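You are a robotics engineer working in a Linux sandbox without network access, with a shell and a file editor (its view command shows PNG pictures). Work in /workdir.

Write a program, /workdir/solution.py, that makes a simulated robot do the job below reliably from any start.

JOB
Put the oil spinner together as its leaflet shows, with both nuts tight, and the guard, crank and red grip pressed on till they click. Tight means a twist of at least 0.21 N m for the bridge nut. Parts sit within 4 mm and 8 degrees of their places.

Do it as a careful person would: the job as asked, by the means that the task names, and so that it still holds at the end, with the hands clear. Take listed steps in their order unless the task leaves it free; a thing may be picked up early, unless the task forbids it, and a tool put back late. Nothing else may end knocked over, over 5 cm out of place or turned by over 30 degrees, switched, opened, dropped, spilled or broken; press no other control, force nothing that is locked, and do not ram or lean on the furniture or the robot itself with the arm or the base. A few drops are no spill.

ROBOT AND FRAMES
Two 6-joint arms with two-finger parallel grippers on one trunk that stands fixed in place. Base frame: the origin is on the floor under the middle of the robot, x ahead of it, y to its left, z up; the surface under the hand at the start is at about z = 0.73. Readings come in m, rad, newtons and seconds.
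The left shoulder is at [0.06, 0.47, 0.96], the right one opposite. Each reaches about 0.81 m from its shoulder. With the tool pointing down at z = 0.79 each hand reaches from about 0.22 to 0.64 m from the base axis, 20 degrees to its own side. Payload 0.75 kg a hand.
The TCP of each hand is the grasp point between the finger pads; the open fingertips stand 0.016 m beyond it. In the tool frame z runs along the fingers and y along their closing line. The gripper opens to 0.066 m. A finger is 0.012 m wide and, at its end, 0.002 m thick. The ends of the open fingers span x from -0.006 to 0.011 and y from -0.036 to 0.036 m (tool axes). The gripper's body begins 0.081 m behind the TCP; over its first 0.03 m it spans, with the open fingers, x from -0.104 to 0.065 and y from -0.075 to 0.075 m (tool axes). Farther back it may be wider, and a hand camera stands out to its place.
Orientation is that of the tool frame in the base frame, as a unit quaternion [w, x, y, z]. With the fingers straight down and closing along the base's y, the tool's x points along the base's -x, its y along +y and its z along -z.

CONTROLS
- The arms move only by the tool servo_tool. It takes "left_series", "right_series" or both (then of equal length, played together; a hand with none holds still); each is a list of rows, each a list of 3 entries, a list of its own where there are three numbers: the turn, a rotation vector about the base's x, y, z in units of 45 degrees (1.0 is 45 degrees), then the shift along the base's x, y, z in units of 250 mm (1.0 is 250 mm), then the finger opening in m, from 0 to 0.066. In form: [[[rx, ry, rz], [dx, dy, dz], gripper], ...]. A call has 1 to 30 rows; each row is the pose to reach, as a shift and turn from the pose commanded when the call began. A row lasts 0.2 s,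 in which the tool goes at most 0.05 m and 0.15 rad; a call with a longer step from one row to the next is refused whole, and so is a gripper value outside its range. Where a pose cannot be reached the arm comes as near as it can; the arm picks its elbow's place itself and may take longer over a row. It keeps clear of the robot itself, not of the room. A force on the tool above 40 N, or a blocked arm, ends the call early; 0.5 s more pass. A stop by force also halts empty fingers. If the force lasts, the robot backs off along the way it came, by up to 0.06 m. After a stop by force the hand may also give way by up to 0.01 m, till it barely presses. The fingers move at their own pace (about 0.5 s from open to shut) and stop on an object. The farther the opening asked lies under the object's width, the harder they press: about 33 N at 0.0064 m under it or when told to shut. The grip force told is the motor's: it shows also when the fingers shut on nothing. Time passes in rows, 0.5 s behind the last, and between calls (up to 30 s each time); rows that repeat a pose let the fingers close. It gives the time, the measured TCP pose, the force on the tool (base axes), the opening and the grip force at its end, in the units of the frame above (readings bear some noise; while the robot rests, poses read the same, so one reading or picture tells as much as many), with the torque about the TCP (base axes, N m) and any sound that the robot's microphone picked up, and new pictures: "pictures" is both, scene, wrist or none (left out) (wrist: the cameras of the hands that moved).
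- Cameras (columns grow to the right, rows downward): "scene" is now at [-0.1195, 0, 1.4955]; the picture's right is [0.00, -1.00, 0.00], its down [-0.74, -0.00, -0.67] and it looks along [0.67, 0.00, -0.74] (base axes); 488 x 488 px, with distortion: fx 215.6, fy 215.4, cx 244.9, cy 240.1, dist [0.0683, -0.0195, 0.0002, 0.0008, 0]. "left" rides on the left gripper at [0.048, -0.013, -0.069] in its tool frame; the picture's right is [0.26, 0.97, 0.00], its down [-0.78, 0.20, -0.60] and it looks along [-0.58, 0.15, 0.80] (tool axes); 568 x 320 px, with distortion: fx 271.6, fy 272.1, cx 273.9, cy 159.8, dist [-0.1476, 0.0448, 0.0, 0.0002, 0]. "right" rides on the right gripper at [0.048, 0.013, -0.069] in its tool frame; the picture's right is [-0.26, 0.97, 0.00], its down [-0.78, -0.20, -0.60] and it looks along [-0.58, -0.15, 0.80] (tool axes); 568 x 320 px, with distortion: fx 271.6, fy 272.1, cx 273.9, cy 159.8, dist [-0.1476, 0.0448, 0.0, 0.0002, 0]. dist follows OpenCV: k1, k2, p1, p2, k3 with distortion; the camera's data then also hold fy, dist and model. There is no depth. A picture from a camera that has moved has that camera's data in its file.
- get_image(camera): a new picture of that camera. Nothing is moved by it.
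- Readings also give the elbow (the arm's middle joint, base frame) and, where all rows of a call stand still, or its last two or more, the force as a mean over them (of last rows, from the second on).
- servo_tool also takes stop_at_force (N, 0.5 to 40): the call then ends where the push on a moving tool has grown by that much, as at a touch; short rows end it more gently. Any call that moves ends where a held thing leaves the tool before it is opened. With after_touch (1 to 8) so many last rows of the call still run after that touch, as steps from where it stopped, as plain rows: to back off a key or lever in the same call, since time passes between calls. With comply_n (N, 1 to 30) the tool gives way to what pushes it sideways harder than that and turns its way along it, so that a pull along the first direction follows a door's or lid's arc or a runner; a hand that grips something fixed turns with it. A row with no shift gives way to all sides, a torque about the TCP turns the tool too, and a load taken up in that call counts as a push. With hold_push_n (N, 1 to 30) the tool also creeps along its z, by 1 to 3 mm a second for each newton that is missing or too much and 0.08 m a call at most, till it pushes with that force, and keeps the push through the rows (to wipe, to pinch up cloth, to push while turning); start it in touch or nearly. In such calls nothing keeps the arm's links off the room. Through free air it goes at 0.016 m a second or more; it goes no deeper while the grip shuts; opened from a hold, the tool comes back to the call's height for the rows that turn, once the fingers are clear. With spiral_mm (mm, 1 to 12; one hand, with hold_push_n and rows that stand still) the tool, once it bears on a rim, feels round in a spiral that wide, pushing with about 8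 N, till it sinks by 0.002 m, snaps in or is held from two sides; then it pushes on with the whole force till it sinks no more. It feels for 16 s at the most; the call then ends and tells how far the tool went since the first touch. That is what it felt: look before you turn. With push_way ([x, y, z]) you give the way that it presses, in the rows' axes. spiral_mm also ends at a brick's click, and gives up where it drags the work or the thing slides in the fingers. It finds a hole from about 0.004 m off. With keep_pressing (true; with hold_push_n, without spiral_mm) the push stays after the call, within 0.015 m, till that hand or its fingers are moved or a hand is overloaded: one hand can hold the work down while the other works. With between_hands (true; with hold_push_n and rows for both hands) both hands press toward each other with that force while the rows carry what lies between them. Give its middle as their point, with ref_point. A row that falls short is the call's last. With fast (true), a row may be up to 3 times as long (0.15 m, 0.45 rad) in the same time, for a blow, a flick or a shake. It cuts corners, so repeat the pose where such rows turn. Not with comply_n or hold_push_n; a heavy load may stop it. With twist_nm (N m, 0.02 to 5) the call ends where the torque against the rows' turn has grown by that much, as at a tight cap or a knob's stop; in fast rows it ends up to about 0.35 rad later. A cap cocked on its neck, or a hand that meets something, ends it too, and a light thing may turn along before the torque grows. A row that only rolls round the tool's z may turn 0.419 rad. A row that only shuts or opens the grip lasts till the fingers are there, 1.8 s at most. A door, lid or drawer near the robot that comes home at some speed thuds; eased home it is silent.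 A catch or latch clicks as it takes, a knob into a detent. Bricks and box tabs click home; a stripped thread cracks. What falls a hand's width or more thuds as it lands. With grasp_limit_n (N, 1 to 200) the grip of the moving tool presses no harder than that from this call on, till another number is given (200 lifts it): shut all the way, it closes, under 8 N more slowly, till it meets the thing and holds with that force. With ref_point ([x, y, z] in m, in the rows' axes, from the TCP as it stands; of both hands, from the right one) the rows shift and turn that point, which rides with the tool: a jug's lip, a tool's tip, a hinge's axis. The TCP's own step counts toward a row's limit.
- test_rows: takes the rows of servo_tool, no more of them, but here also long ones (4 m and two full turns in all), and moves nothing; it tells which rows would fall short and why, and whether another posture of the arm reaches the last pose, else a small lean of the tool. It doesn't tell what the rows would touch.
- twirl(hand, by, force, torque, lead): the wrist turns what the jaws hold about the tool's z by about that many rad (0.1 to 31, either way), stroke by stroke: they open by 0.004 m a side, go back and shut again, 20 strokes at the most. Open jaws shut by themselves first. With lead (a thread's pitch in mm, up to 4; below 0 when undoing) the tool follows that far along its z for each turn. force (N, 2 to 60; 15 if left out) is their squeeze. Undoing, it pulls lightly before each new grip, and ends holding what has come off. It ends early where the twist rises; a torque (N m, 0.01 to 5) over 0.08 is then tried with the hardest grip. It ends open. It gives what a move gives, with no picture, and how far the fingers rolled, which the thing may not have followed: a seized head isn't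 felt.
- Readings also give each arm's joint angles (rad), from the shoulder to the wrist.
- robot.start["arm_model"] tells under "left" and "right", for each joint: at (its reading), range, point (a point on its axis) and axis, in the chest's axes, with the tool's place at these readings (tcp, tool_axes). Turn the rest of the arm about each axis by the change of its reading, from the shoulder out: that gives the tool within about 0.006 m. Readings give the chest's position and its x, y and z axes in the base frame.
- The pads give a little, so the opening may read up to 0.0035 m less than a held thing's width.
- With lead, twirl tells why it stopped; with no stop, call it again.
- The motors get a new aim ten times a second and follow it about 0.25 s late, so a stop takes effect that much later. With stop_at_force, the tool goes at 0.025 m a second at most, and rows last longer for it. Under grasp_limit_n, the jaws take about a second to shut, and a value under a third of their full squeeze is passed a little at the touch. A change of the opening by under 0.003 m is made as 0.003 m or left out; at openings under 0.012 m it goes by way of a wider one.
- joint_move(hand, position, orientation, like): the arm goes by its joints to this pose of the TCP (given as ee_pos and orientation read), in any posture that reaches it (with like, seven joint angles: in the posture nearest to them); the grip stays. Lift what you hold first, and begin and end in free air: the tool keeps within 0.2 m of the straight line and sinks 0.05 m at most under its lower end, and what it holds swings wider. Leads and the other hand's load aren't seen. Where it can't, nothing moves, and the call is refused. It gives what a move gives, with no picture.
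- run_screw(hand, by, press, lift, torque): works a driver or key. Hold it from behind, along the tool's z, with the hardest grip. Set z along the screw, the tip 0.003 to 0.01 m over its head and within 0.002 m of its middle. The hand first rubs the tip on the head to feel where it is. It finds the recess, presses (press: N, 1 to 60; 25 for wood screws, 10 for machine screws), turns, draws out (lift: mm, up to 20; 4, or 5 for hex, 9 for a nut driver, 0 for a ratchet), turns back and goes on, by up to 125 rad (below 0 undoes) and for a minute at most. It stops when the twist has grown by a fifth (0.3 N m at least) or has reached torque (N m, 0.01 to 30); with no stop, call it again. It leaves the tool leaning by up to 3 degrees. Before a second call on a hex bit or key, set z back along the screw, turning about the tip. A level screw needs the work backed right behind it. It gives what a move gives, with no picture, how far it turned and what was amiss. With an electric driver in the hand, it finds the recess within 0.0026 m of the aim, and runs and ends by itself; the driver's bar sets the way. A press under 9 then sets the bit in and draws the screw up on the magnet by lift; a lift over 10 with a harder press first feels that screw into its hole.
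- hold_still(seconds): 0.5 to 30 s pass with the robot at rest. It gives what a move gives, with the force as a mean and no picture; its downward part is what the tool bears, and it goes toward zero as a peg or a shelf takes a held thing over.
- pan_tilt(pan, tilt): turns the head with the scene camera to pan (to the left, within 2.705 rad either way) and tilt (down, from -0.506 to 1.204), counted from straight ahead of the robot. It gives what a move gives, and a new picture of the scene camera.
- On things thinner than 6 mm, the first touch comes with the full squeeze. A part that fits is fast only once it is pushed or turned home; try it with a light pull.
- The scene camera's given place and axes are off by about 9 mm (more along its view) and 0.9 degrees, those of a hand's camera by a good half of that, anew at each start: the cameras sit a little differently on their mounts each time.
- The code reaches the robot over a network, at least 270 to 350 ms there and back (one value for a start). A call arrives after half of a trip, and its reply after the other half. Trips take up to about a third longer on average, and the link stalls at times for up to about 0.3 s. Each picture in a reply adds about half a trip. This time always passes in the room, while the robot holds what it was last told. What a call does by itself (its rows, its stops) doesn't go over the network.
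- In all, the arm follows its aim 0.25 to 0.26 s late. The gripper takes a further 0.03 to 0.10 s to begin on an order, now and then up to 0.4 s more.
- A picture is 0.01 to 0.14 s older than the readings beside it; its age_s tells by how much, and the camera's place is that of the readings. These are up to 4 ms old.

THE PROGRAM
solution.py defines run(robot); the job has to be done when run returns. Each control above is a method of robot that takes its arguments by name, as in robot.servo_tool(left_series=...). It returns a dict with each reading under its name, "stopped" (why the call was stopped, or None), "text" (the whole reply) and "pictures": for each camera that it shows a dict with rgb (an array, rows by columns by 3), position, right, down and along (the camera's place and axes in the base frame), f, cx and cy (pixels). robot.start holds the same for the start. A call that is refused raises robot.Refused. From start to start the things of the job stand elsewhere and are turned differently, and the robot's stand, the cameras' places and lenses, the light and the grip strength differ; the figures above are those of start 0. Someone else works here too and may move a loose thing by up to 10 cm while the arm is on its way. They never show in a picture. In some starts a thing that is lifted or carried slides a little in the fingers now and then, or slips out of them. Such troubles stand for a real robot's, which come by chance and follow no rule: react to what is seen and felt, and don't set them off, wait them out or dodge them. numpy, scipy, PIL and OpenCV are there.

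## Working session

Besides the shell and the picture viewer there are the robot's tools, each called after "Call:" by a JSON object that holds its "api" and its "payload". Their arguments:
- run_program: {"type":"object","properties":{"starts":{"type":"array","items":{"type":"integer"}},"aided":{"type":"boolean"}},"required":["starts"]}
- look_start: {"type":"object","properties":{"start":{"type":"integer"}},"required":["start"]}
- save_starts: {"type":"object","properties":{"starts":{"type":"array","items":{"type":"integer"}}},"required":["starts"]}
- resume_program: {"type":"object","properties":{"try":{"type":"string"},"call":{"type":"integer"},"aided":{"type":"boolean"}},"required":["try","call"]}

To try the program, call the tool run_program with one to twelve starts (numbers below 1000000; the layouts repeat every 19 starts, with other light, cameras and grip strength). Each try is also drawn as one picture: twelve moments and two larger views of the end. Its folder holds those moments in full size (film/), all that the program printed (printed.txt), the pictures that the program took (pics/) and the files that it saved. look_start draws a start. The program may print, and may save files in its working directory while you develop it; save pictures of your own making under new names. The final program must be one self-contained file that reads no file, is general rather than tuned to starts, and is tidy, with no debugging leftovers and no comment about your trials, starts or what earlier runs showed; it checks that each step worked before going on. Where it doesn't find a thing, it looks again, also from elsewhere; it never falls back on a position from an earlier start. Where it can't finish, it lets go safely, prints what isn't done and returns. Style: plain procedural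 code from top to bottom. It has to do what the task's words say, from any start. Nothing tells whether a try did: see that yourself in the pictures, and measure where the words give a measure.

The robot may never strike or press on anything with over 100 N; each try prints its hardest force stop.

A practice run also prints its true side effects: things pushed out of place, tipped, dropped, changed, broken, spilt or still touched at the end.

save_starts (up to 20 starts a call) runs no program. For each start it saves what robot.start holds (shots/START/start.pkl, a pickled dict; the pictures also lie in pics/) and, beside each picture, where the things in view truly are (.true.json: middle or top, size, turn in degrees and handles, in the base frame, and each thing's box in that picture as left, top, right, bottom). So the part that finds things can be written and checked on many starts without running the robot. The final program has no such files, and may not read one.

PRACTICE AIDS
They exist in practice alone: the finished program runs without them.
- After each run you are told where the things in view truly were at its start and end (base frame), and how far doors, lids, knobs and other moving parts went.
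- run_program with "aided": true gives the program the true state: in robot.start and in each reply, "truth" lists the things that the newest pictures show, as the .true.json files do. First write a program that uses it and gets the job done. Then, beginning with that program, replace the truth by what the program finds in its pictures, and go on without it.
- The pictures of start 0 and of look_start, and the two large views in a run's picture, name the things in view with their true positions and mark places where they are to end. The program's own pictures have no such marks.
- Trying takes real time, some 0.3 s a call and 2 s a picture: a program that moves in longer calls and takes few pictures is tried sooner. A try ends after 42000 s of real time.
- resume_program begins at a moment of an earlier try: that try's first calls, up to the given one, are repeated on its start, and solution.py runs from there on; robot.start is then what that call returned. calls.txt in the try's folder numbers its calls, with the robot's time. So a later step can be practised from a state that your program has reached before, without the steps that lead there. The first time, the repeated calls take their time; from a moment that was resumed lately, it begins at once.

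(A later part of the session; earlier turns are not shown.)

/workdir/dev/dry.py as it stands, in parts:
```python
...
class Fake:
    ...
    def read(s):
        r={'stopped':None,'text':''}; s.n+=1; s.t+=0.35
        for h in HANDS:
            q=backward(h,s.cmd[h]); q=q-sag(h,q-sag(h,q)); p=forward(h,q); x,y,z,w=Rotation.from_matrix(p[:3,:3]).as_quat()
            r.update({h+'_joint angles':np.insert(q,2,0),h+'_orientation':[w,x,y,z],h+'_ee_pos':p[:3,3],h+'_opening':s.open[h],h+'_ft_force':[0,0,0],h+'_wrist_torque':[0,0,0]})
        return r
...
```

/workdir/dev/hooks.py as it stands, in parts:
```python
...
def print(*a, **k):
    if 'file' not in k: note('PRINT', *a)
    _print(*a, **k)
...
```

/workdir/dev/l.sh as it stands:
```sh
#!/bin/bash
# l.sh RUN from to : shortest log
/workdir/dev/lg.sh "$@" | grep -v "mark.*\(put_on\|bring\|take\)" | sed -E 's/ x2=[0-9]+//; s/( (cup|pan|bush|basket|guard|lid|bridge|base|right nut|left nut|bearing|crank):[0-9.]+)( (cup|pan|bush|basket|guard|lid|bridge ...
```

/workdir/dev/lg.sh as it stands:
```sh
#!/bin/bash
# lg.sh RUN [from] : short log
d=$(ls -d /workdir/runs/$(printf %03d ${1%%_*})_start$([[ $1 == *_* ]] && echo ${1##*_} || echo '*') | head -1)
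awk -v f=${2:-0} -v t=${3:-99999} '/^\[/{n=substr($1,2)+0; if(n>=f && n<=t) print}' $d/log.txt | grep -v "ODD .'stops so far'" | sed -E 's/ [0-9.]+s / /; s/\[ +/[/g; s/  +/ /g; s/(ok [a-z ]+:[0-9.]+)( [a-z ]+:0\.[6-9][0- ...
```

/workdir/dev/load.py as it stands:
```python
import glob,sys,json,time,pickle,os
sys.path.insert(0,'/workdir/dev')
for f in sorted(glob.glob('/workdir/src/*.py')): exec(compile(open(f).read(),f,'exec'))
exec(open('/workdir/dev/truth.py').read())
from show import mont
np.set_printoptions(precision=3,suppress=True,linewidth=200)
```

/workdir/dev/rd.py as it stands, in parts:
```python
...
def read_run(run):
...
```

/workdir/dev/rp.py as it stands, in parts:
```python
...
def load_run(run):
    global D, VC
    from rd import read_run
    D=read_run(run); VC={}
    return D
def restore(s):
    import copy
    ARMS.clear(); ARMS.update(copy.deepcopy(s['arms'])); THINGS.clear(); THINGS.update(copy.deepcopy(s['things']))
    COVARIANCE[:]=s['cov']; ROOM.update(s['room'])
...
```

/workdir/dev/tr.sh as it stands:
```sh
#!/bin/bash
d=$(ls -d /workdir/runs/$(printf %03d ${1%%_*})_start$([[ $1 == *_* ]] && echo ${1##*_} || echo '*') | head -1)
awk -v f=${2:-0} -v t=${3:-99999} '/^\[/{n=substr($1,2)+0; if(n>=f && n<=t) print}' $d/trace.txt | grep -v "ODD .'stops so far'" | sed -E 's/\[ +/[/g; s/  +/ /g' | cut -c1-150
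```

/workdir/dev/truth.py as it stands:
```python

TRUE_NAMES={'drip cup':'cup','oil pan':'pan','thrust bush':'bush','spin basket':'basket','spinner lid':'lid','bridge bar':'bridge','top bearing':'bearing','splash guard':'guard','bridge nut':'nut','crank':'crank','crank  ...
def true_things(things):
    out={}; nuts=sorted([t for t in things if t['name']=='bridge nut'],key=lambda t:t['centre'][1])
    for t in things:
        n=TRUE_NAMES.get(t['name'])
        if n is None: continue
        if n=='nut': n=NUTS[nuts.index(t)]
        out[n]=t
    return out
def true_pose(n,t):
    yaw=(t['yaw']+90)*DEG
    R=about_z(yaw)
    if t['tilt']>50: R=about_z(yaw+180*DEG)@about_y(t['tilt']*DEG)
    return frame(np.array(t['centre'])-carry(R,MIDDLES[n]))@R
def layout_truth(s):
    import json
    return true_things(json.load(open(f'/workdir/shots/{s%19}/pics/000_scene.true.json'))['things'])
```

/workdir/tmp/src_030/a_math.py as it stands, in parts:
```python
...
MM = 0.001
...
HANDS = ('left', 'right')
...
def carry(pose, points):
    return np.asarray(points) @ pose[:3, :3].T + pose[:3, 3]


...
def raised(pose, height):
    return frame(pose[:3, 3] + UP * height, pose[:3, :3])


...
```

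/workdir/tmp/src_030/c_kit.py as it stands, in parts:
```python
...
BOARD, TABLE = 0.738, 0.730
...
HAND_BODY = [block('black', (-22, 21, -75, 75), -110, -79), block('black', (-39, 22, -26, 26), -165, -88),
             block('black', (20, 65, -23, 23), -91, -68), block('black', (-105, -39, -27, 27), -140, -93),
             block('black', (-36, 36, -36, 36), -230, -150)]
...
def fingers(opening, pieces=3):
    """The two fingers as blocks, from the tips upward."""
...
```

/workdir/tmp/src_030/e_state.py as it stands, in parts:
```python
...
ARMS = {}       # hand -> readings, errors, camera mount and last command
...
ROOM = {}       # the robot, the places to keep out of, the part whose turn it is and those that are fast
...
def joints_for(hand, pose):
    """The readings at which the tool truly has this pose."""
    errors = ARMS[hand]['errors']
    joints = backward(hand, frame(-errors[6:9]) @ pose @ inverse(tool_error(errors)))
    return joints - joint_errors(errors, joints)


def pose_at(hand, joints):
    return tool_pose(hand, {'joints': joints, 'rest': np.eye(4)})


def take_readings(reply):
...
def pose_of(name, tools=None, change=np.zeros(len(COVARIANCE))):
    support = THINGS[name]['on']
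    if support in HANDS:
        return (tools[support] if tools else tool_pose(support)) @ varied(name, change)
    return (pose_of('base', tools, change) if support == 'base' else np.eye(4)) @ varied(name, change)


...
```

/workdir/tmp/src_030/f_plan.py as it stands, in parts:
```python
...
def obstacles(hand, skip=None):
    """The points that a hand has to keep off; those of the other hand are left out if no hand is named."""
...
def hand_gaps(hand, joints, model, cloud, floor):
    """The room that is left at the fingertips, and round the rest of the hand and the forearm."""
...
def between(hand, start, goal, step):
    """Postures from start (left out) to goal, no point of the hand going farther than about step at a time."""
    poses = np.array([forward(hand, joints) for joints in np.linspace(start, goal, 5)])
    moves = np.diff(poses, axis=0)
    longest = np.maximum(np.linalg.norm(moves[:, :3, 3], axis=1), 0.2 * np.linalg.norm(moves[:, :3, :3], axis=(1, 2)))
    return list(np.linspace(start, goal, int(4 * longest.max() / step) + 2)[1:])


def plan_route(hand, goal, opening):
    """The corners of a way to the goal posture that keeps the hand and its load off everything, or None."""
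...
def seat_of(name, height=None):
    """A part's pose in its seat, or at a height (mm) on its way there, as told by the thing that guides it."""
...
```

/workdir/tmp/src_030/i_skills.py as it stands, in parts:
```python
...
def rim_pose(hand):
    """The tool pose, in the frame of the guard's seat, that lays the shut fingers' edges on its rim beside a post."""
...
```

```bash
cd /workdir && cat dev/rd.py dev/rp.py | head -90; cat tmp/sw.py | head -30; dev/l.sh 30_63 440 560
```

```text
import pickle,glob
def run_dir(run):
    a,_,b=str(run).partition('_'); return glob.glob(f'/workdir/runs/{int(a):03d}_start{b or "*"}')[0]
def read_run(run):
    D={k:[] for k in ('calls','views','obs','marks')}
    with open(run_dir(run)+'/dev.pkl','rb') as f:
        while True:
            try: r=pickle.load(f)
            except Exception: return D
            if isinstance(r,dict): return r
            D[r[0]].append(r[1])
# replay helpers for dev.pkl
exec(open('/workdir/dev/load.py').read())
np.set_printoptions(precision=1,suppress=True,linewidth=200)
def load_run(run):
    global D, VC
    from rd import read_run
    D=read_run(run); VC={}
    return D
def restore(s):
    import copy
    ARMS.clear(); ARMS.update(copy.deepcopy(s['arms'])); THINGS.clear(); THINGS.update(copy.deepcopy(s['things']))
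    COVARIANCE[:]=s['cov']; ROOM.update(s['room'])
def get_view(i):
    if i not in VC:
        v=D['views'][i]; im=cv2.imdecode(v['png'],1)
        w=new_view(dict(rgb=im,f=v['focal'][0],fy=v['focal'][1],cx=v['centre'][0],cy=v['centre'][1],dist=v['dist']))
        w.update({k:v[k] for k in ('hand','arms','pose','id','things','n') if k in v})
        if 'hand' in w: mask_fingers(w)
        VC[i]=w
    return VC[i]
def draw(view,names=None,s=1.5,label='',crop=None,gam=0.75,lines=True):
    im=(255*(view['image'][...,::-1]/255.)**gam).astype(np.uint8)
    im=cv2.resize(im,None,fx=s,fy=s,interpolation=cv2.INTER_CUBIC if s>=1 else cv2.INTER_AREA)
    eye=inverse(camera_pose(view))
    tools={h:tool_pose(h,view['arms'][h]) for h in HANDS} if 'arms' in view else None
    ns=list(THINGS); items=[(view,KIT[n]['model'],1) for n in ns]; poses=[eye@pose_of(n,tools) for n in ns]
    if tools:
        o=OTHER[view['hand']]; ns.append(o); items.append((view,fingers(view['arms'][o]['opening'])+HAND_BODY,1)); poses.append(eye@tools[o])
    if lines:
      for n,e in zip(ns,visible_edges(items,poses,3)):
        for p in e['pixel']:
            u,v=np.round((p+0.5)*s-0.5).astype(int); k=1 if s<2.5 else 2
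            im[v:v+k,u:u+k]=(255,0,255) if names and n in names else (255,255,0)
    if crop:
        c=project(view,carry(eye@pose_of(names[0],tools),MIDDLES[names[0]]))*s
        im=cv2.getRectSubPix(im,(crop,crop),tuple(np.round(c)+0.5*(crop%2==0)))
    if 'hand' in view: im=np.ascontiguousarray(im[::-1,::-1])
    cv2.putText(im,label,(3,12),0,0.45,(0,255,255),1)
    return im
if __name__=='__main__':
    # rp.py RUN cols scale crop obs...   (obs: N after, bN before, rN raw, vN view id with the last state)
    load_run(sys.argv[1]); cols=int(sys.argv[2]); s=float(sys.argv[3]); crop=int(sys.argv[4]); ims=[]
    for a in sys.argv[5:]:
        if a[0]=='v':
            i=int(a[1:]); os_=[o for o in D['obs'] if max(o['views'])>=i] or D['obs'][-1:]
            restore(os_[0]['after']); ims.append(draw(get_view(i),os_[0]['names'],s,a,0,lines=False)); continue
        o=D['obs'][int(a.lstrip('br'))]; restore(o['before' if a[0]=='b' else 'after'])
        for i in o['views']: ims.append(draw(get_view(i),o['names'],s,f"{a} v{i} {o['names'][0]}",crop,lines=a[0]!='r'))
    mont(ims,cols)
import sys; sys.path.insert(0,'/workdir/dev')
exec(open('/workdir/dev/rp.py').read().split("if __name__")[0])
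for run in sys.argv[1:]:
    load_run(run); seen=set()
    for m in D['marks']:
        if m['f']=='screw_down' and m['args'][0]['name'] not in seen:
            st=m['args'][0]; seen.add(st['name']); restore(m['state']); sw=plan_swing(st); q=joints_for(st['hand'],seat_of(st['name'])@sw)
            print(run,m['n'],st['name'],st['hand'],'n',len(sw),'slant',round(np.arccos(min(1,-st['tool'][2,2]))/DEG),'q5',np.round(q[[0,-1],5],2),'q3',np.round(q[[0,-1],3],2),'now',np.round(ARMS[st['hand']]['joints'][5],2), 'hold', carry(inverse(st['pose'])@st['tool'],PAD)/MM)
            for c in D['calls'][m['n']:m['n']+2]:
                r=c['r']; h=st['hand']
                if h+'_opening' in r: print('   ',c['n'],r[h+'_opening'],r[h+'_finger_force'],r[h+'_joint angles'],r[h+'_ft_force'],r[h+'_wrist_torque'],(r['stopped'] or '')[:30])
[446] obs123 lr ok guard:0.73 guard@left [536.1 72.4 847.4] tilt 0.4 | err [3.1 3.4 -0.6] T0 Y38
[454] obs124 lr ok guard:0.74 guard@left [535.9 73.2 836.4] tilt 0.7 | err [2.9 3.2 -0.6] T0 Y38
[455] mark37 >> let_go guard
[462] obs125 lr ok guard:0.76 guard@base [536.1 73. 835.8] tilt 0.3 | err [3.1 3. -0.2] T0 Y37
[462] mark38 >> press_guard 
[465] MOVED cup [0.437, 0.07, 0.763] [0.457, 0.044, 0.763] tilt 0
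[465] MOVED pan [0.521, 0.07, 0.796] [0.54, 0.06, 0.796] tilt 0
[465] MOVED bush [0.533, 0.069, 0.803] [0.552, 0.062, 0.803] tilt 0
[465] MOVED basket [0.533, 0.069, 0.869] [0.552, 0.062, 0.869] tilt 0
[465] MOVED guard [0.533, 0.07, 0.836] [0.553, 0.062, 0.836] tilt 0
[465] MOVED base [0.509, 0.07, 0.827] [0.528, 0.058, 0.827] tilt 0
[467] obs126 lr ok guard:0.44 guard@base [536.4 72.8 835.9] tilt 0.3 | err [-16.6 10.8 -0.1] T0 Y49
[473] MOVED cup [0.458, 0.045, 0.763] [0.461, 0.041, 0.763] tilt 0
[473] MOVED base [0.528, 0.058, 0.827] [0.532, 0.057, 0.827] tilt 0
[473] ODD {'stopped': 'stopped in row 15 (right hand): the force on the tool passed its limit at 40 N (the readings are from after the stop); the comm
[473] PRINT guard: the right arm stopped short: stopped in row 15 (right hand): the force on the tool passed its limit at 40 N (the readings are from 
[473] mark39 >> recover guard
[481] mark40 >> inspect guard
[486] obs127 lr ok base:0.84 JUMP base@table [535.1 60.3 828.8] tilt 0.1 yaw 13.1 | err [3.1 3.3 1.8] T0 Y13
[486] obs128 lr ok guard:0.74 guard@base [558.7 65.4 836.3] tilt 0.4 | err [2.7 3.4 0.3] T0 Y50
[486] mark41 >> press_guard 
[491] obs129 lr ok guard:0.78 guard@base [558.4 65.3 836.1] tilt 0.1 | err [2.4 3.3 0.1] T0 Y50
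[499] mark42 >> press_home guard
[506] ODD {'heard': 'snap'}
[520] obs130 lr ok guard:0.80 JUMP guard@base [558.3 65.6 834.7] tilt 0.1 | err [2.3 3.6 -0.3] T0 Y48
[520] mark43 >> install lid
[520] PLAN lid right seat | s 0.5 az 80 slant 50 at [546.2 -142.0 738.0] | s 0.8 az 43 slant 50 at [558.7 65.3 861.6] 0.0s
[524] MOVED cup [0.461, 0.041, 0.763] [0.466, 0.037, 0.765] tilt 2
[524] MOVED pan [0.543, 0.06, 0.796] [0.548, 0.057, 0.796] tilt 2
[524] MOVED bush [0.555, 0.062, 0.803] [0.56, 0.06, 0.803] tilt 2
[524] MOVED basket [0.556, 0.062, 0.869] [0.562, 0.059, 0.869] tilt 2
[524] MOVED guard [0.556, 0.062, 0.835] [0.562, 0.06, 0.835] tilt 2
[524] MOVED base [0.532, 0.057, 0.827] [0.537, 0.054, 0.827] tilt 2
[525] obs131 r ok lid:0.86 lid@table [546.8 -142.3 750. ] tilt 0.0 | err [3.8 2.7 -0. ] T0 Y0
[527] obs132 r ok lid:0.72 lid@table [547. -142.1 749.9] tilt 0.0 | err [4. 2.9 -0.1] T0 Y0
[531] obs133 r ok lid:0.82 lid@table [547. -142.1 749.8] tilt 0.1 | err [4. 2.9 -0.2] T0 Y0
[538] obs134 r ok lid:0.88 lid@right [546.6 -142.5 776.6] tilt 0.2 | err [3.6 3.5 -0.4] T0 Y0
[543] obs135 lr ok lid:0.84 lid@right [558.2 66.8 956.8] tilt 0.4 | err [2.2 2.8 -1.2] T0 Y-37
[544] mark47 >> slide_on lid
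[546] obs136 lr ok lid:0.83 lid@right [562.9 64.1 943.4] tilt 0.1 | err [2.9 3.1 -0.6] T0 Y-37
[551] obs137 lr ok lid:0.81 lid@right [562.2 63.8 933.8] tilt 0.1 | err [2.2 2.8 -1.2] T0 Y-37
```

```bash
cd /workdir && cat > dev/calls.py <<'E'
import sys; sys.path.insert(0,'/workdir/dev')
from rd import read_run
import numpy as np
np.set_printoptions(precision=3,suppress=True,linewidth=220)
D=read_run(sys.argv[1]); a,b=int(sys.argv[2]),int(sys.argv[3])
prev={}
for c in D['calls']:
    if a-1<=c['n']<=b:
        r=c['r']
        if c['k']=='get_image':
            print(c['n'],'img'); continue
        s=''
        for h in ('left','right'):
            j=np.array(r[h+'_joint angles'])
            if h not in prev or np.abs(prev[h]-j).max()>0.002:
                s+=f" {h[0]} {np.array(r[h+'_ee_pos'])} o{r[h+'_opening']*1000:.0f} F{np.round(r[h+'_ft_force']).astype(int)} q{np.round(np.delete(j,2),2)}"
            prev[h]=j
        print(c['n'],f"t={r.get('t')}",'/'.join(t for t in c['tag'][-4:] if t not in('f','<lambda>','send')),s)
E
python dev/calls.py 30_63 456 468; python dev/calls.py 30_63 512 526
```

```text
455 t=941.7 h_steer/steer/follow  l [0.502 0.133 0.869] o2 F[ 4 -2  6] q[ 0.68  0.76  1.05 -0.09  1.26  1.18] r [ 0.442 -0.03   0.87 ] o66 F[-4 -6  2] q[ 0.86  0.59  1.44 -0.01  0.61 -0.25]
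456 t=942.9 free_hands/ease  l [0.502 0.133 0.87 ] o2 F[-2  1 -1] q[ 0.68  0.76  1.05 -0.09  1.26  1.18]
457 t=944.6 free_hands/set_grip  l [0.503 0.133 0.87 ] o9 F[ 3 -2 -1] q[ 0.68  0.76  1.05 -0.1   1.26  1.19]
458 t=946.5 h_steer/steer/follow  l [0.502 0.134 0.881] o9 F[ 1  0 -4] q[ 0.68  0.74  1.04 -0.1   1.29  1.19]
459 t=948.5 h_steer/steer/follow  l [0.5   0.131 0.895] o9 F[ 0  0 -5] q[ 0.69  0.73  1.   -0.1   1.33  1.18]
460 t=950.6 h_steer/steer/follow  l [0.499 0.132 0.91 ] o9 F[ 1  0 -4] q[ 0.69  0.72  0.98 -0.09  1.37  1.18]
461 img
462 img
463 t=960.8 press_guard/travel  l [0.489 0.104 0.945] o0 F[ 6 -2 -1] q[ 0.48  0.43  1.77  1.61  0.7  -1.72]
464 t=963.8 press_guard/travel  l [0.527 0.142 0.907] o0 F[ 1 -1  3] q[ 0.43  0.5   1.86  2.06  0.62 -2.44]
465 t=969.2 press_guard/travel  r [ 0.561 -0.033  0.915] o0 F[ -9 -20  17] q[ 0.84  0.7   1.42 -1.81  0.42  2.04]
466 img
467 img
468 t=973.5 h_steer/steer/follow  l [0.528 0.144 0.895] o0 F[2 0 3] q[ 0.43  0.52  1.87  2.13  0.62 -2.51] r [ 0.561 -0.033  0.915] o0 F[ -8 -18  15] q[ 0.84  0.7   1.42 -1.82  0.42  2.04]
511 t=1060.6 free_hands/ease  l [0.541 0.144 0.879] o0 F[ 3 -4 -1] q[ 0.76  0.57  1.81 -2.09  0.58  2.39] r [0.546 0.002 0.88 ] o0 F[2 2 1] q[ 0.6   0.86  1.23  1.54  0.62 -1.86]
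512 t=1062.1 free_hands/set_grip 
513 t=1064.1 h_steer/steer/follow  l [0.531 0.149 0.891] o0 F[ 6 -5 -5] q[ 0.77  0.52  1.86 -2.07  0.58  2.38]
514 t=1066.2 h_steer/steer/follow  l [0.521 0.148 0.907] o0 F[ 6 -5 -5] q[ 0.79  0.47  1.88 -2.02  0.58  2.32]
515 t=1067.4 free_hands/ease 
516 t=1068.9 free_hands/set_grip 
517 t=1070.9 h_steer/steer/follow  r [ 0.541 -0.009  0.887] o0 F[ 7  6 -4] q[ 0.59  0.82  1.28  1.54  0.63 -1.86]
518 t=1073.2 h_steer/steer/follow  r [ 0.54  -0.018  0.905] o0 F[ 8  6 -5] q[ 0.57  0.76  1.32  1.52  0.64 -1.84]
519 img
520 img
521 t=1082.8 make_room/park/travel  l [0.345 0.536 1.095] o0 F[4 0 0] q[-0.08 -0.37  1.86 -0.22  1.43  0.09]
522 t=1085.7 make_room/park/travel  l [0.3   0.517 1.083] o0 F[3 1 4] q[-0.22 -0.49  1.97  0.04  1.49 -0.22]
523 t=1086.7 take/reach_for/make_room/park  l [0.299 0.517 1.079] o0 F[0 0 3] q[-0.22 -0.49  1.98  0.04  1.48 -0.22]
524 t=1093.3 reach_for/look_at/travel  l [0.299 0.517 1.079] o0 F[0 1 3] q[-0.22 -0.49  1.98  0.04  1.48 -0.22] r [ 0.508 -0.232  0.856] o66 F[-1  0  2] q[ 0.55  0.79  1.04 -0.15  1.5  -0.92]
525 img
526 t=1099.3 take/reach_for/travel  r [ 0.538 -0.162  0.803] o48 F[ 2  2 -1] q[ 0.33  0.79  1.5   1.23  0.8  -1.96]
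```

```bash
cd /workdir && export OMP_NUM_THREADS=1 && python dev/rp.py 30_63 2 1.5 0 b126 b129 && cat dev/load.py | head -30; ls runs/030_start63 runs/030_start63/film
```

```text
import glob,sys,json,time,pickle,os
sys.path.insert(0,'/workdir/dev')
for f in sorted(glob.glob('/workdir/src/*.py')): exec(compile(open(f).read(),f,'exec'))
exec(open('/workdir/dev/truth.py').read())
from show import mont
np.set_printoptions(precision=3,suppress=True,linewidth=200)
runs/030_start63:
calls.txt
dev.pkl
film
film.png
log.txt
pics
printed.txt
solution.py
trace.txt

runs/030_start63/film:
00_0s.png
01_58s.png
02_139s.png
03_256s.png
04_406s.png
05_629s.png
06_862s.png
07_1124s.png
08_1388s.png
09_1717s.png
10_2118s.png
11_2586s.png
```

View /workdir/tmp/v.png

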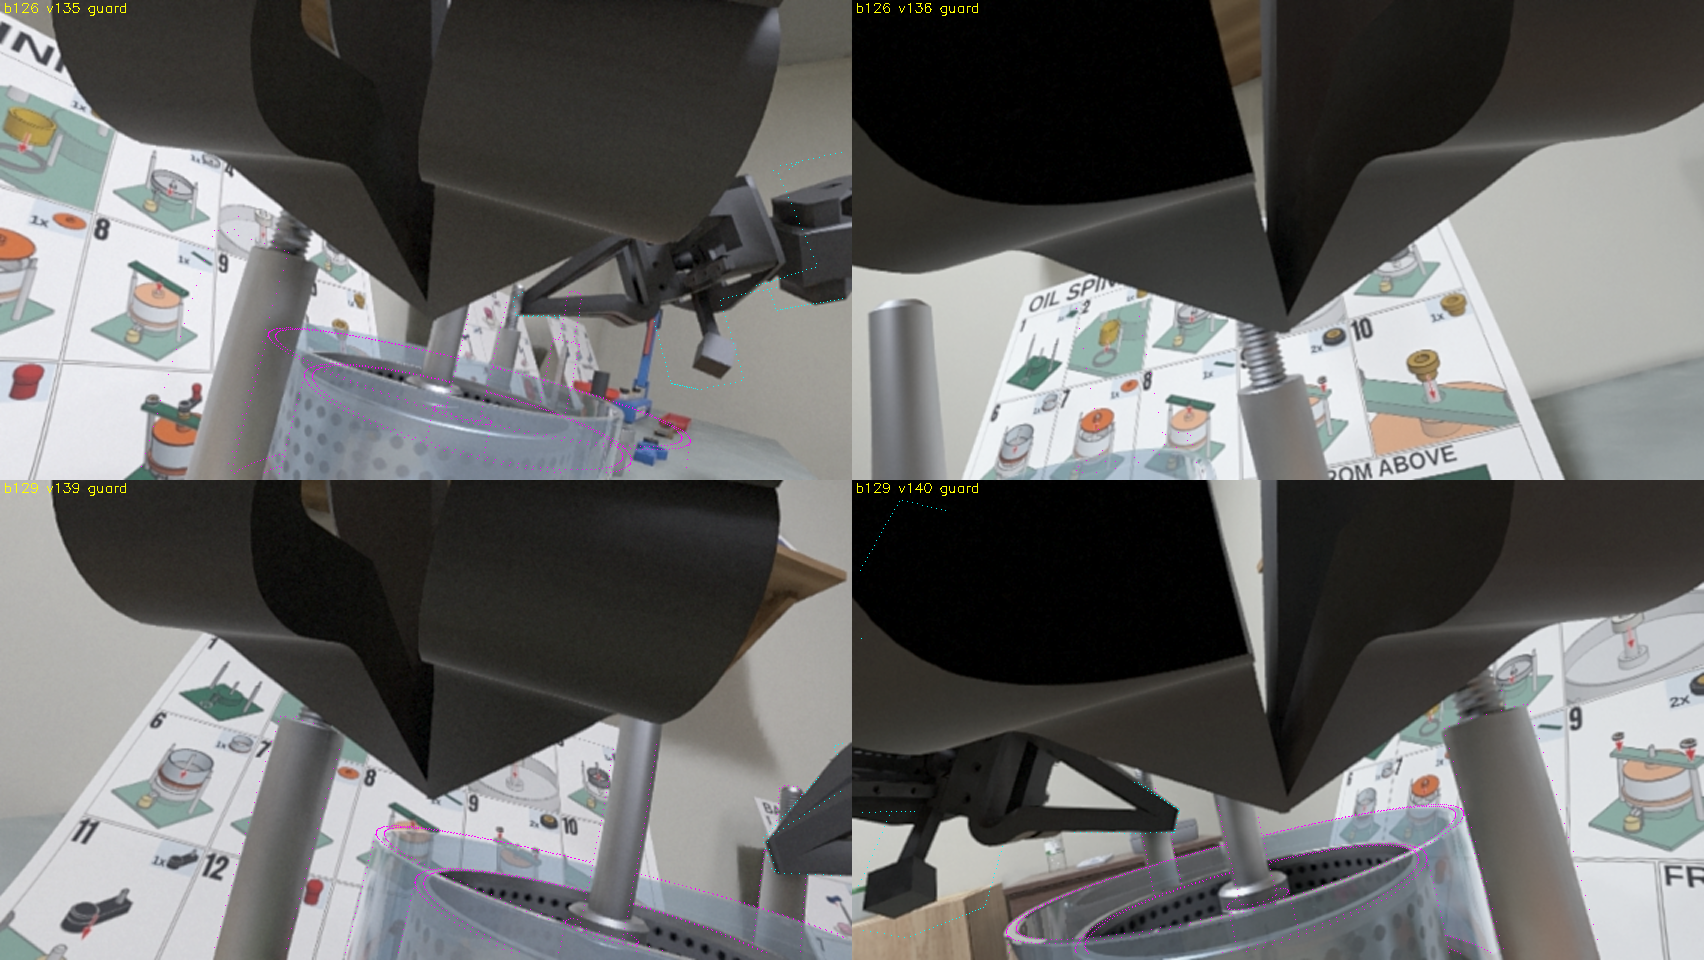

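```bash
cd /workdir && export OMP_NUM_THREADS=1 && cat > tmp/rt.py <<'E'
import sys; sys.path.insert(0,'/workdir/dev')
exec(open('/workdir/dev/rp.py').read().split("if __name__")[0])
load_run('30_63')
def at_call(n):
    ROOM['part']=None
    take_readings(D['calls'][n-1]['r'])
def show(hand,goal,opening):
    t=time.time(); route=plan_route(hand,goal,opening); print('plan',time.time()-t)
    cloud=obstacles(hand); model=fingers(opening)+HAND_BODY
    for a,b in zip([ARMS[hand]['joints']]+route,route):
        print('leg',np.round(a*100),np.round(b*100))
        print(' '.join(f"{g[0]*1000:.0f}/{g[1]*1000:.0f}" for g in [hand_gaps(hand,j,model,cloud,BOARD) for j in between(hand,a,b,10*MM)]))
        print('  end',pose_at(hand,b)[:3,3]*1000)
restore(D['marks'][38]['state'])
tools={h:rim_pose(h) for h in HANDS}
at_call(464)
show('right',joints_for('right',raised(seat_of('guard')@tools['right'],15*MM)),0.066)
print('post',carry(pose_of('base'),(0,-0.0883,0.178))*1000)
restore(D['marks'][43]['state'])
at_call(523)
g=np.delete(np.array(D['calls'][523]['r']['right_joint angles']),2)
show('right',g,0.066)
E
python tmp/rt.py
```

```text
plan 0.07614421844482422
leg [ 86.  59. 144.  -1.  61. -25.] [ 86.  55. 140.  -1.  69. -25.]
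30/30 30/30 30/30 30/30
  end [445.2 -26.4 898.8]
leg [ 86.  55. 140.  -1.  69. -25.] [  91.   67.  141. -167.   39.  187.]
30/30 30/30 30/30 30/30 30/30 30/30 30/30 30/30 30/30 30/30 30/30 30/30 30/30 30/30 30/30 30/30 27/30 24/30 22/30 20/30 20/30 20/30 21/30 22/30 25/30 28/30 26/30 23/30 20/30 17/30 14/30 11/30 7/27 4/25
  end [524.4   8.8 924.8]
leg [  91.   67.  141. -167.   39.  187.] [  91.   73.  142. -183.   40.  204.]
4/20 3/16 1/14
  end [524.4   8.8 894.8]
post [536.5 -15.1 916.1]
plan 0.055825233459472656
leg [  57.   76.  132.  152.   64. -184.] [  57.   71.  130.  143.   65. -173.]
-2/25 -2/30 5/30
  end [546.2 -17.7 934.9]
leg [  57.   71.  130.  143.   65. -173.] [ 55.  76. 100. -15. 158. -93.]
4/30 3/30 4/30 5/30 7/30 10/30 12/30 14/30 17/30 19/30 21/30 23/30 25/30 27/30 30/30 30/30 30/30 30/30 30/30 30/30 30/30 30/30 30/30 30/30 30/30 30/30 30/30 30/30 30/30 30/30 30/30 30/30 30/30 30/30 30/30 30/30 30/30 30/30 30/30 30/30 30/30 30/30 30/30 30/30 30/30 30/30 30/30 30/30 30/30 30/30 30/30
  end [ 511.6 -229.1  884.8]
leg [ 55.  76. 100. -15. 158. -93.] [ 55.  79. 104. -15. 150. -92.]
30/30 30/30 30/30 30/30
  end [ 511.6 -229.1  854.8]
```

```bash
cd /workdir && dev/l.sh 30_59 | awk '/install pan/{p=1} p' | head -70
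```

```text
[214] mark13 >> install pan
[214] PLAN pan left seat | s 0.5 az -100 slant 40 at [421.1 236.4 738.1] | s 1.2 az -10 slant 40 at [582.2 21.1 782.0] 0.2s
[218] obs85 l ok pan:0.78 pan@table [421.3 249.5 752.1] tilt 0.1 yaw -91.2 | err [-1.7 1.5 0.1] T0 Y-90
[220] obs86 l ok pan:0.70 pan@table [421.3 249.7 752. ] tilt 0.1 yaw -91.2 | err [-1.7 1.7 -0. ] T0 Y-90
[224] obs87 l ok pan:0.70 pan@table [421.4 249.6 752. ] tilt 0.0 yaw -91.1 | err [-1.6 1.6 -0. ] T0 Y-90
[229] obs88 l ok pan:0.68 pan@left [420.2 250.5 779.2] tilt 0.7 yaw -91.2 | err [-1.8 2.5 -0.8] T0 Y-90
[234] obs89 lr ok pan:0.76 pan@left [569.7 19.6 881.3] tilt 0.3 yaw 1.7 | err [-1.3 1.6 -0.7] T0 Y2
[235] mark17 >> slide_on pan
[239] obs90 lr ok pan:0.77 pan@left [570. 21.2 870.5] tilt 0.2 yaw 0.7 | err [-2. 1.2 -0.5] T0 Y1
[252] obs91 lr ok pan:0.75 pan@left [568. 21.2 859.3] tilt 0.2 yaw 0.3 | err [-1. 1.2 -0.7] T0 Y1
[271] obs92 lr ok pan:0.72 pan@left [567.9 21.1 816. ] tilt 0.1 yaw 0.3 | err [-1.1 1.1 0. ] T0 Y1
[271] obs93 lr ok pan:0.71 pan@left [568. 22.5 816. ] tilt 0.1 yaw -6.1 | err [-1. 2.5 0. ] T0 Y1
[279] obs94 lr ok pan:0.70 pan@left [569. 20.6 807.6] tilt 4.1 yaw 0.3 | err [-2. 2.6 -0.4] T4 Y9
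[284] PRINT pan: the pan does not go on; looking again
[284] mark18 >> recover pan
[291] MOVED pan [0.571, 0.017, 0.812] [0.571, 0.018, 0.806] tilt 6
[293] ODD {'left hand out of reach, approached as far as the arm can': 'row 3 (row 3: the arm would meet the other arm; short by 0.007 m and 0.0 rad)'
[293] PRINT pan: the left arm stopped short: out of reach; looking again
[293] mark19 >> recover pan
[313] obs95 spot pan 0.40[616. 218.] 0.37[480. -158.] 0.37[568. 250.] 0.37[500. -238.]
[317] obs96 recognise 0.29 pan@table [642.5 201. 752. ] tilt 0.0 yaw 135.5 | err [71.5 183. -54. ] T6 Y9
[323] obs97 recognise 0.29 pan@table [486.4 -157.1 752. ] tilt 0.0 yaw -76.1 | err [-84.6 -175.1 -54. ] T6 Y9
[329] obs98 recognise 0.34 pan@table [594.1 229.3 752. ] tilt 0.0 yaw 154.0 | err [23.1 211.3 -54. ] T6 Y9
[335] obs99 recognise 0.21 pan@table [507.7 -237.1 752. ] tilt 0.0 yaw -63.2 | err [-63.3 -255.1 -54. ] T6 Y9
[351] obs100 spot pan 0.42[544. 242.] 0.40[716. -158.] 0.39[692. 126.] 0.37[472. -238.]
[355] obs101 recognise 0.32 pan@table [572. 235.6 752. ] tilt 0.0 yaw 179.5 | err [1. 217.6 -54. ] T6 Y9
[361] obs102 recognise 0.32 pan@table [704.7 -153.2 752. ] tilt 0.0 yaw -80.1 | err [133.7 -171.2 -54. ] T6 Y9
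[367] obs103 recognise 0.34 pan@table [717.2 127.1 752. ] tilt 0.0 yaw -128.5 | err [146.2 109.1 -54. ] T6 Y9
[373] obs104 recognise 0.22 pan@table [483.3 -246.6 752. ] tilt 0.0 yaw 112.1 | err [-87.7 -264.6 -54. ] T6 Y9
[373] PRINT pan: the pan is not to be seen; looking again
[373] mark20 >> recover pan
[389] obs105 spot pan 0.39[472. -146.] 0.37[500. -238.] 0.37[568. 250.] 0.37[412. -118.]
[393] obs106 recognise 0.23 pan@table [478.7 -174.8 752. ] tilt 0.0 yaw 55.3 | err [-92.3 -192.8 -54. ] T6 Y9
[397] obs107 recognise 0.23 pan@table [502.2 -249.1 752. ] tilt 0.0 yaw 0.2 | err [-68.8 -267.1 -54. ] T6 Y9
[401] obs108 recognise 0.35 pan@table [587. 222.4 752. ] tilt 0.0 yaw 108.8 | err [16. 204.4 -54. ] T6 Y9
[407] obs109 recognise 0.23 pan@table [404.9 -128.9 752. ] tilt 0.0 yaw -65.6 | err [-166.1 -146.9 -54. ] T6 Y9
[425] obs110 spot pan 0.42[544. 242.] 0.40[716. -158.] 0.39[720. 54.] 0.38[692. 122.]
[429] obs111 recognise 0.32 pan@table [556.2 221.8 752. ] tilt 0.0 yaw 58.3 | err [-14.8 203.8 -54. ] T6 Y9
[435] obs112 recognise 0.31 pan@table [706.6 -152.8 752. ] tilt 0.0 yaw -89.5 | err [135.6 -170.8 -54. ] T6 Y9
[441] obs113 recognise 0.30 pan@table [735.6 61.6 752. ] tilt 0.0 yaw -94.2 | err [164.6 43.6 -54. ] T6 Y9
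[445] obs114 recognise 0.35 pan@table [696.3 116.6 752. ] tilt 0.0 yaw -2.3 | err [125.3 98.6 -54. ] T6 Y9
[445] PRINT pan: the pan is not to be seen; looking again
[445] mark21 >> recover pan
[461] obs115 spot pan 0.39[616. 222.] 0.38[500. -238.] 0.37[728. -186.] 0.37[564. 250.]
[465] obs116 recognise 0.29 pan@table [643.7 208.8 752. ] tilt 0.0 yaw 161.5 | err [72.7 190.8 -54. ] T6 Y9
[471] obs117 recognise 0.23 pan@table [508.7 -240.8 752. ] tilt 0.0 yaw -62.7 | err [-62.3 -258.8 -54. ] T6 Y9
[475] obs118 recognise 0.31 pan@table [731.1 -176.3 752. ] tilt 0.0 yaw -60.1 | err [160.1 -194.3 -54. ] T6 Y9
[481] obs119 recognise 0.35 pan@table [587.4 225.1 752. ] tilt 0.0 yaw 111.9 | err [16.4 207.1 -54. ] T6 Y9
[497] obs120 spot pan 0.44[712. 58.] 0.41[544. 242.] 0.40[716. -158.] 0.38[736. 18.]
[501] obs121 recognise 0.38 pan@table [711.3 84.8 752. ] tilt 0.0 yaw -102.8 | err [140.3 66.8 -54. ] T6 Y9
[505] obs122 recognise 0.32 pan@table [568. 228.4 752. ] tilt 0.0 yaw 134.5 | err [-3. 210.4 -54. ] T6 Y9
[511] obs123 recognise 0.30 pan@table [705.8 -152.3 752. ] tilt 0.0 yaw -80.1 | err [134.8 -170.3 -54. ] T6 Y9
[517] obs124 recognise 0.39 pan@table [764.1 14.9 752. ] tilt 0.0 yaw 80.8 | err [193.1 -3.1 -54. ] T6 Y9
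[517] PRINT pan: the pan is not to be seen; looking again
[517] mark22 >> recover pan
[533] obs125 spot pan 0.38[500. -238.] 0.38[616. 218.] 0.38[412. -118.] 0.37[472. -150.]
[537] obs126 recognise 0.23 pan@table [502. -249.6 752. ] tilt 0.0 yaw -0.6 | err [-69. -267.6 -54. ] T6 Y9
[541] obs127 recognise 0.28 pan@table [643.7 203.4 752. ] tilt 0.0 yaw 148.1 | err [72.7 185.4 -54. ] T6 Y9
[547] obs128 recognise 0.23 pan@table [417.6 -129.9 752. ] tilt 0.0 yaw -123.1 | err [-153.4 -147.9 -54. ] T6 Y9
[551] obs129 recognise 0.24 pan@table [495. -156.9 752. ] tilt 0.0 yaw -118.6 | err [-76. -174.9 -54. ] T6 Y9
[569] obs130 spot pan 0.42[544. 242.] 0.39[716. -154.] 0.39[720. 58.] 0.39[736. 18.]
[573] obs131 recognise 0.33 pan@table [574.1 225.4 752. ] tilt 0.0 yaw 147.3 | err [3.1 207.4 -54. ] T6 Y9
[579] obs132 recognise 0.31 pan@table [698.3 -153.6 752. ] tilt 0.0 yaw -43.1 | err [127.3 -171.6 -54. ] T6 Y9
[585] obs133 recognise 0.30 pan@table [734.3 47.3 752. ] tilt 0.0 yaw 49.8 | err [163.3 29.3 -54. ] T6 Y9
[589] obs134 recognise 0.43 pan@table [761.7 -1.1 752. ] tilt 0.0 yaw 74.8 | err [190.7 -19.1 -54. ] T6 Y9
[589] PRINT pan: the pan is not to be seen; looking again
[589] mark23 >> recover pan
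[605] obs135 spot pan 0.38[472. -150.] 0.38[496. -238.] 0.37[412. -118.] 0.37[568. 250.]
[609] obs136 recognise 0.22 pan@table [475.2 -166.8 752. ] tilt 0.0 yaw 0.3 | err [-95.8 -184.8 -54. ] T6 Y9
[613] obs137 recognise 0.22 pan@table [502.5 -243.6 752. ] tilt 0.0 yaw -31.9 | err [-68.5 -261.6 -54. ] T6 Y9
```

```bash
cd /workdir && export OMP_NUM_THREADS=1 && python dev/rp.py 30_59 2 1.6 0 r92 93 94; dev/tr.sh 30_59 268 294
```

```text
[268] l feed want [0.2 0.0 -1.2] miss [-0.3 -0.0 0.7] 0.1d z=64.5 F [-0.3 -0.1 0.0] 
[272] l settle want [1.0 -0.2 -2.0] miss [-1.1 0.2 -1.5] 0.1d z=60.5 F [-9.3 12.0 0.0] 
[273] l settle want [1.1 -0.2 1.5] miss [-0.4 0.6 -0.6] 0.3d z=61.4 F [-5.5 5.0 -0.2] 
[274] l feed want [0.2 -0.3 -3.0] miss [0.1 -0.6 0.4] 0.5d z=58.8 F [2.2 -2.7 0.3] 
[275] l feed want [0.0 0.1 -4.0] miss [0.1 0.0 0.9] 0.0d z=55.7 F [-12.0 13.5 3.0] 
[276] l feed want [0.0 0.0 -2.0] miss [-0.2 -0.1 0.9] 0.4d z=54.7 F [0.4 -1.6 3.4] 
[277] l feed want [0.1 0.1 -0.9] miss [-0.1 -0.1 0.8] 0.3d z=54.5 F [-12.7 13.5 1.6] 
[280] l feed want [0.0 0.0 3.0] miss [0.5 0.3 -5.3] 0.1d z=52.5 F [11.7 -14.0 -5.3] 
[281] l feed want [0.0 0.0 2.0] miss [0.0 0.1 -1.9] 0.3d z=52.6 F [4.4 -3.4 -6.5] push -3 pan[571, 18, 806]T6
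[282] l feed want [0.0 0.0 2.0] miss [0.3 -0.1 1.5] 0.3d z=56.0 F [5.0 -7.6 -6.9] push -6 pan[571, 17, 810]T5
[283] l feed want [0.0 0.0 3.0] miss [-0.1 -0.0 -3.0] 0.2d z=56.0 F [8.6 -12.1 -5.1] push -3 pan[571, 17, 810]T5
[284] l feed want [0.0 0.0 2.0] miss [0.0 0.0 -1.9] 0.3d z=56.2 F [4.4 -6.4 -7.5] push -6 pan[571, 17, 810]T5
[284] >> recover pan
[285] l feed want [0.0 -0.0 3.0] miss [0.1 0.5 -3.9] 0.1d z=55.3 F [13.2 -15.0 -5.3] 
[286] l feed want [0.0 0.0 2.0] miss [0.0 0.0 -1.9] 0.3d z=55.4 F [11.3 -12.7 -7.5] push -3 pan[571, 18, 809]T5
[287] l feed want [0.0 0.0 2.0] miss [0.2 -0.7 1.2] 0.2d z=58.6 F [-1.9 2.6 -7.6] push -6 pan[571, 17, 812]T5
[288] l feed want [0.0 0.0 3.0] miss [-0.1 0.1 -2.5] 0.5d z=59.0 F [7.7 -10.3 -7.8] push -3 pan[571, 17, 813]T5
[289] l feed want [0.0 0.0 2.0] miss [-0.1 -0.0 -1.5] 0.1d z=59.5 F [6.7 -10.8 -7.3] push -6 pan[571, 17, 813]T5
[290] l EASE moved [0.0 -0.2 -0.6] open 21.8 F [4.1 -5.7 -0.3] T [9. 15. 16.] lag [0 0 -3 2 4 4]
[291] l SET_GRIP moved [0.1 -0.4 1.6] open 32.0 F [-2.0 2.7 -1.1] T [-4. -10. -10.] lag [0 0 4 -3 -2 7]
[292] l glide want [-7.7 0.7 17.9] miss [1.2 -0.8 -2.6] 0.2d z=90.1 F [9.6 -12.7 -3.7] 
[293] ODD {'left hand out of reach, approached as far as the arm can': 'row 3 (row 3: the arm would meet the o
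[293] >> recover pan
```

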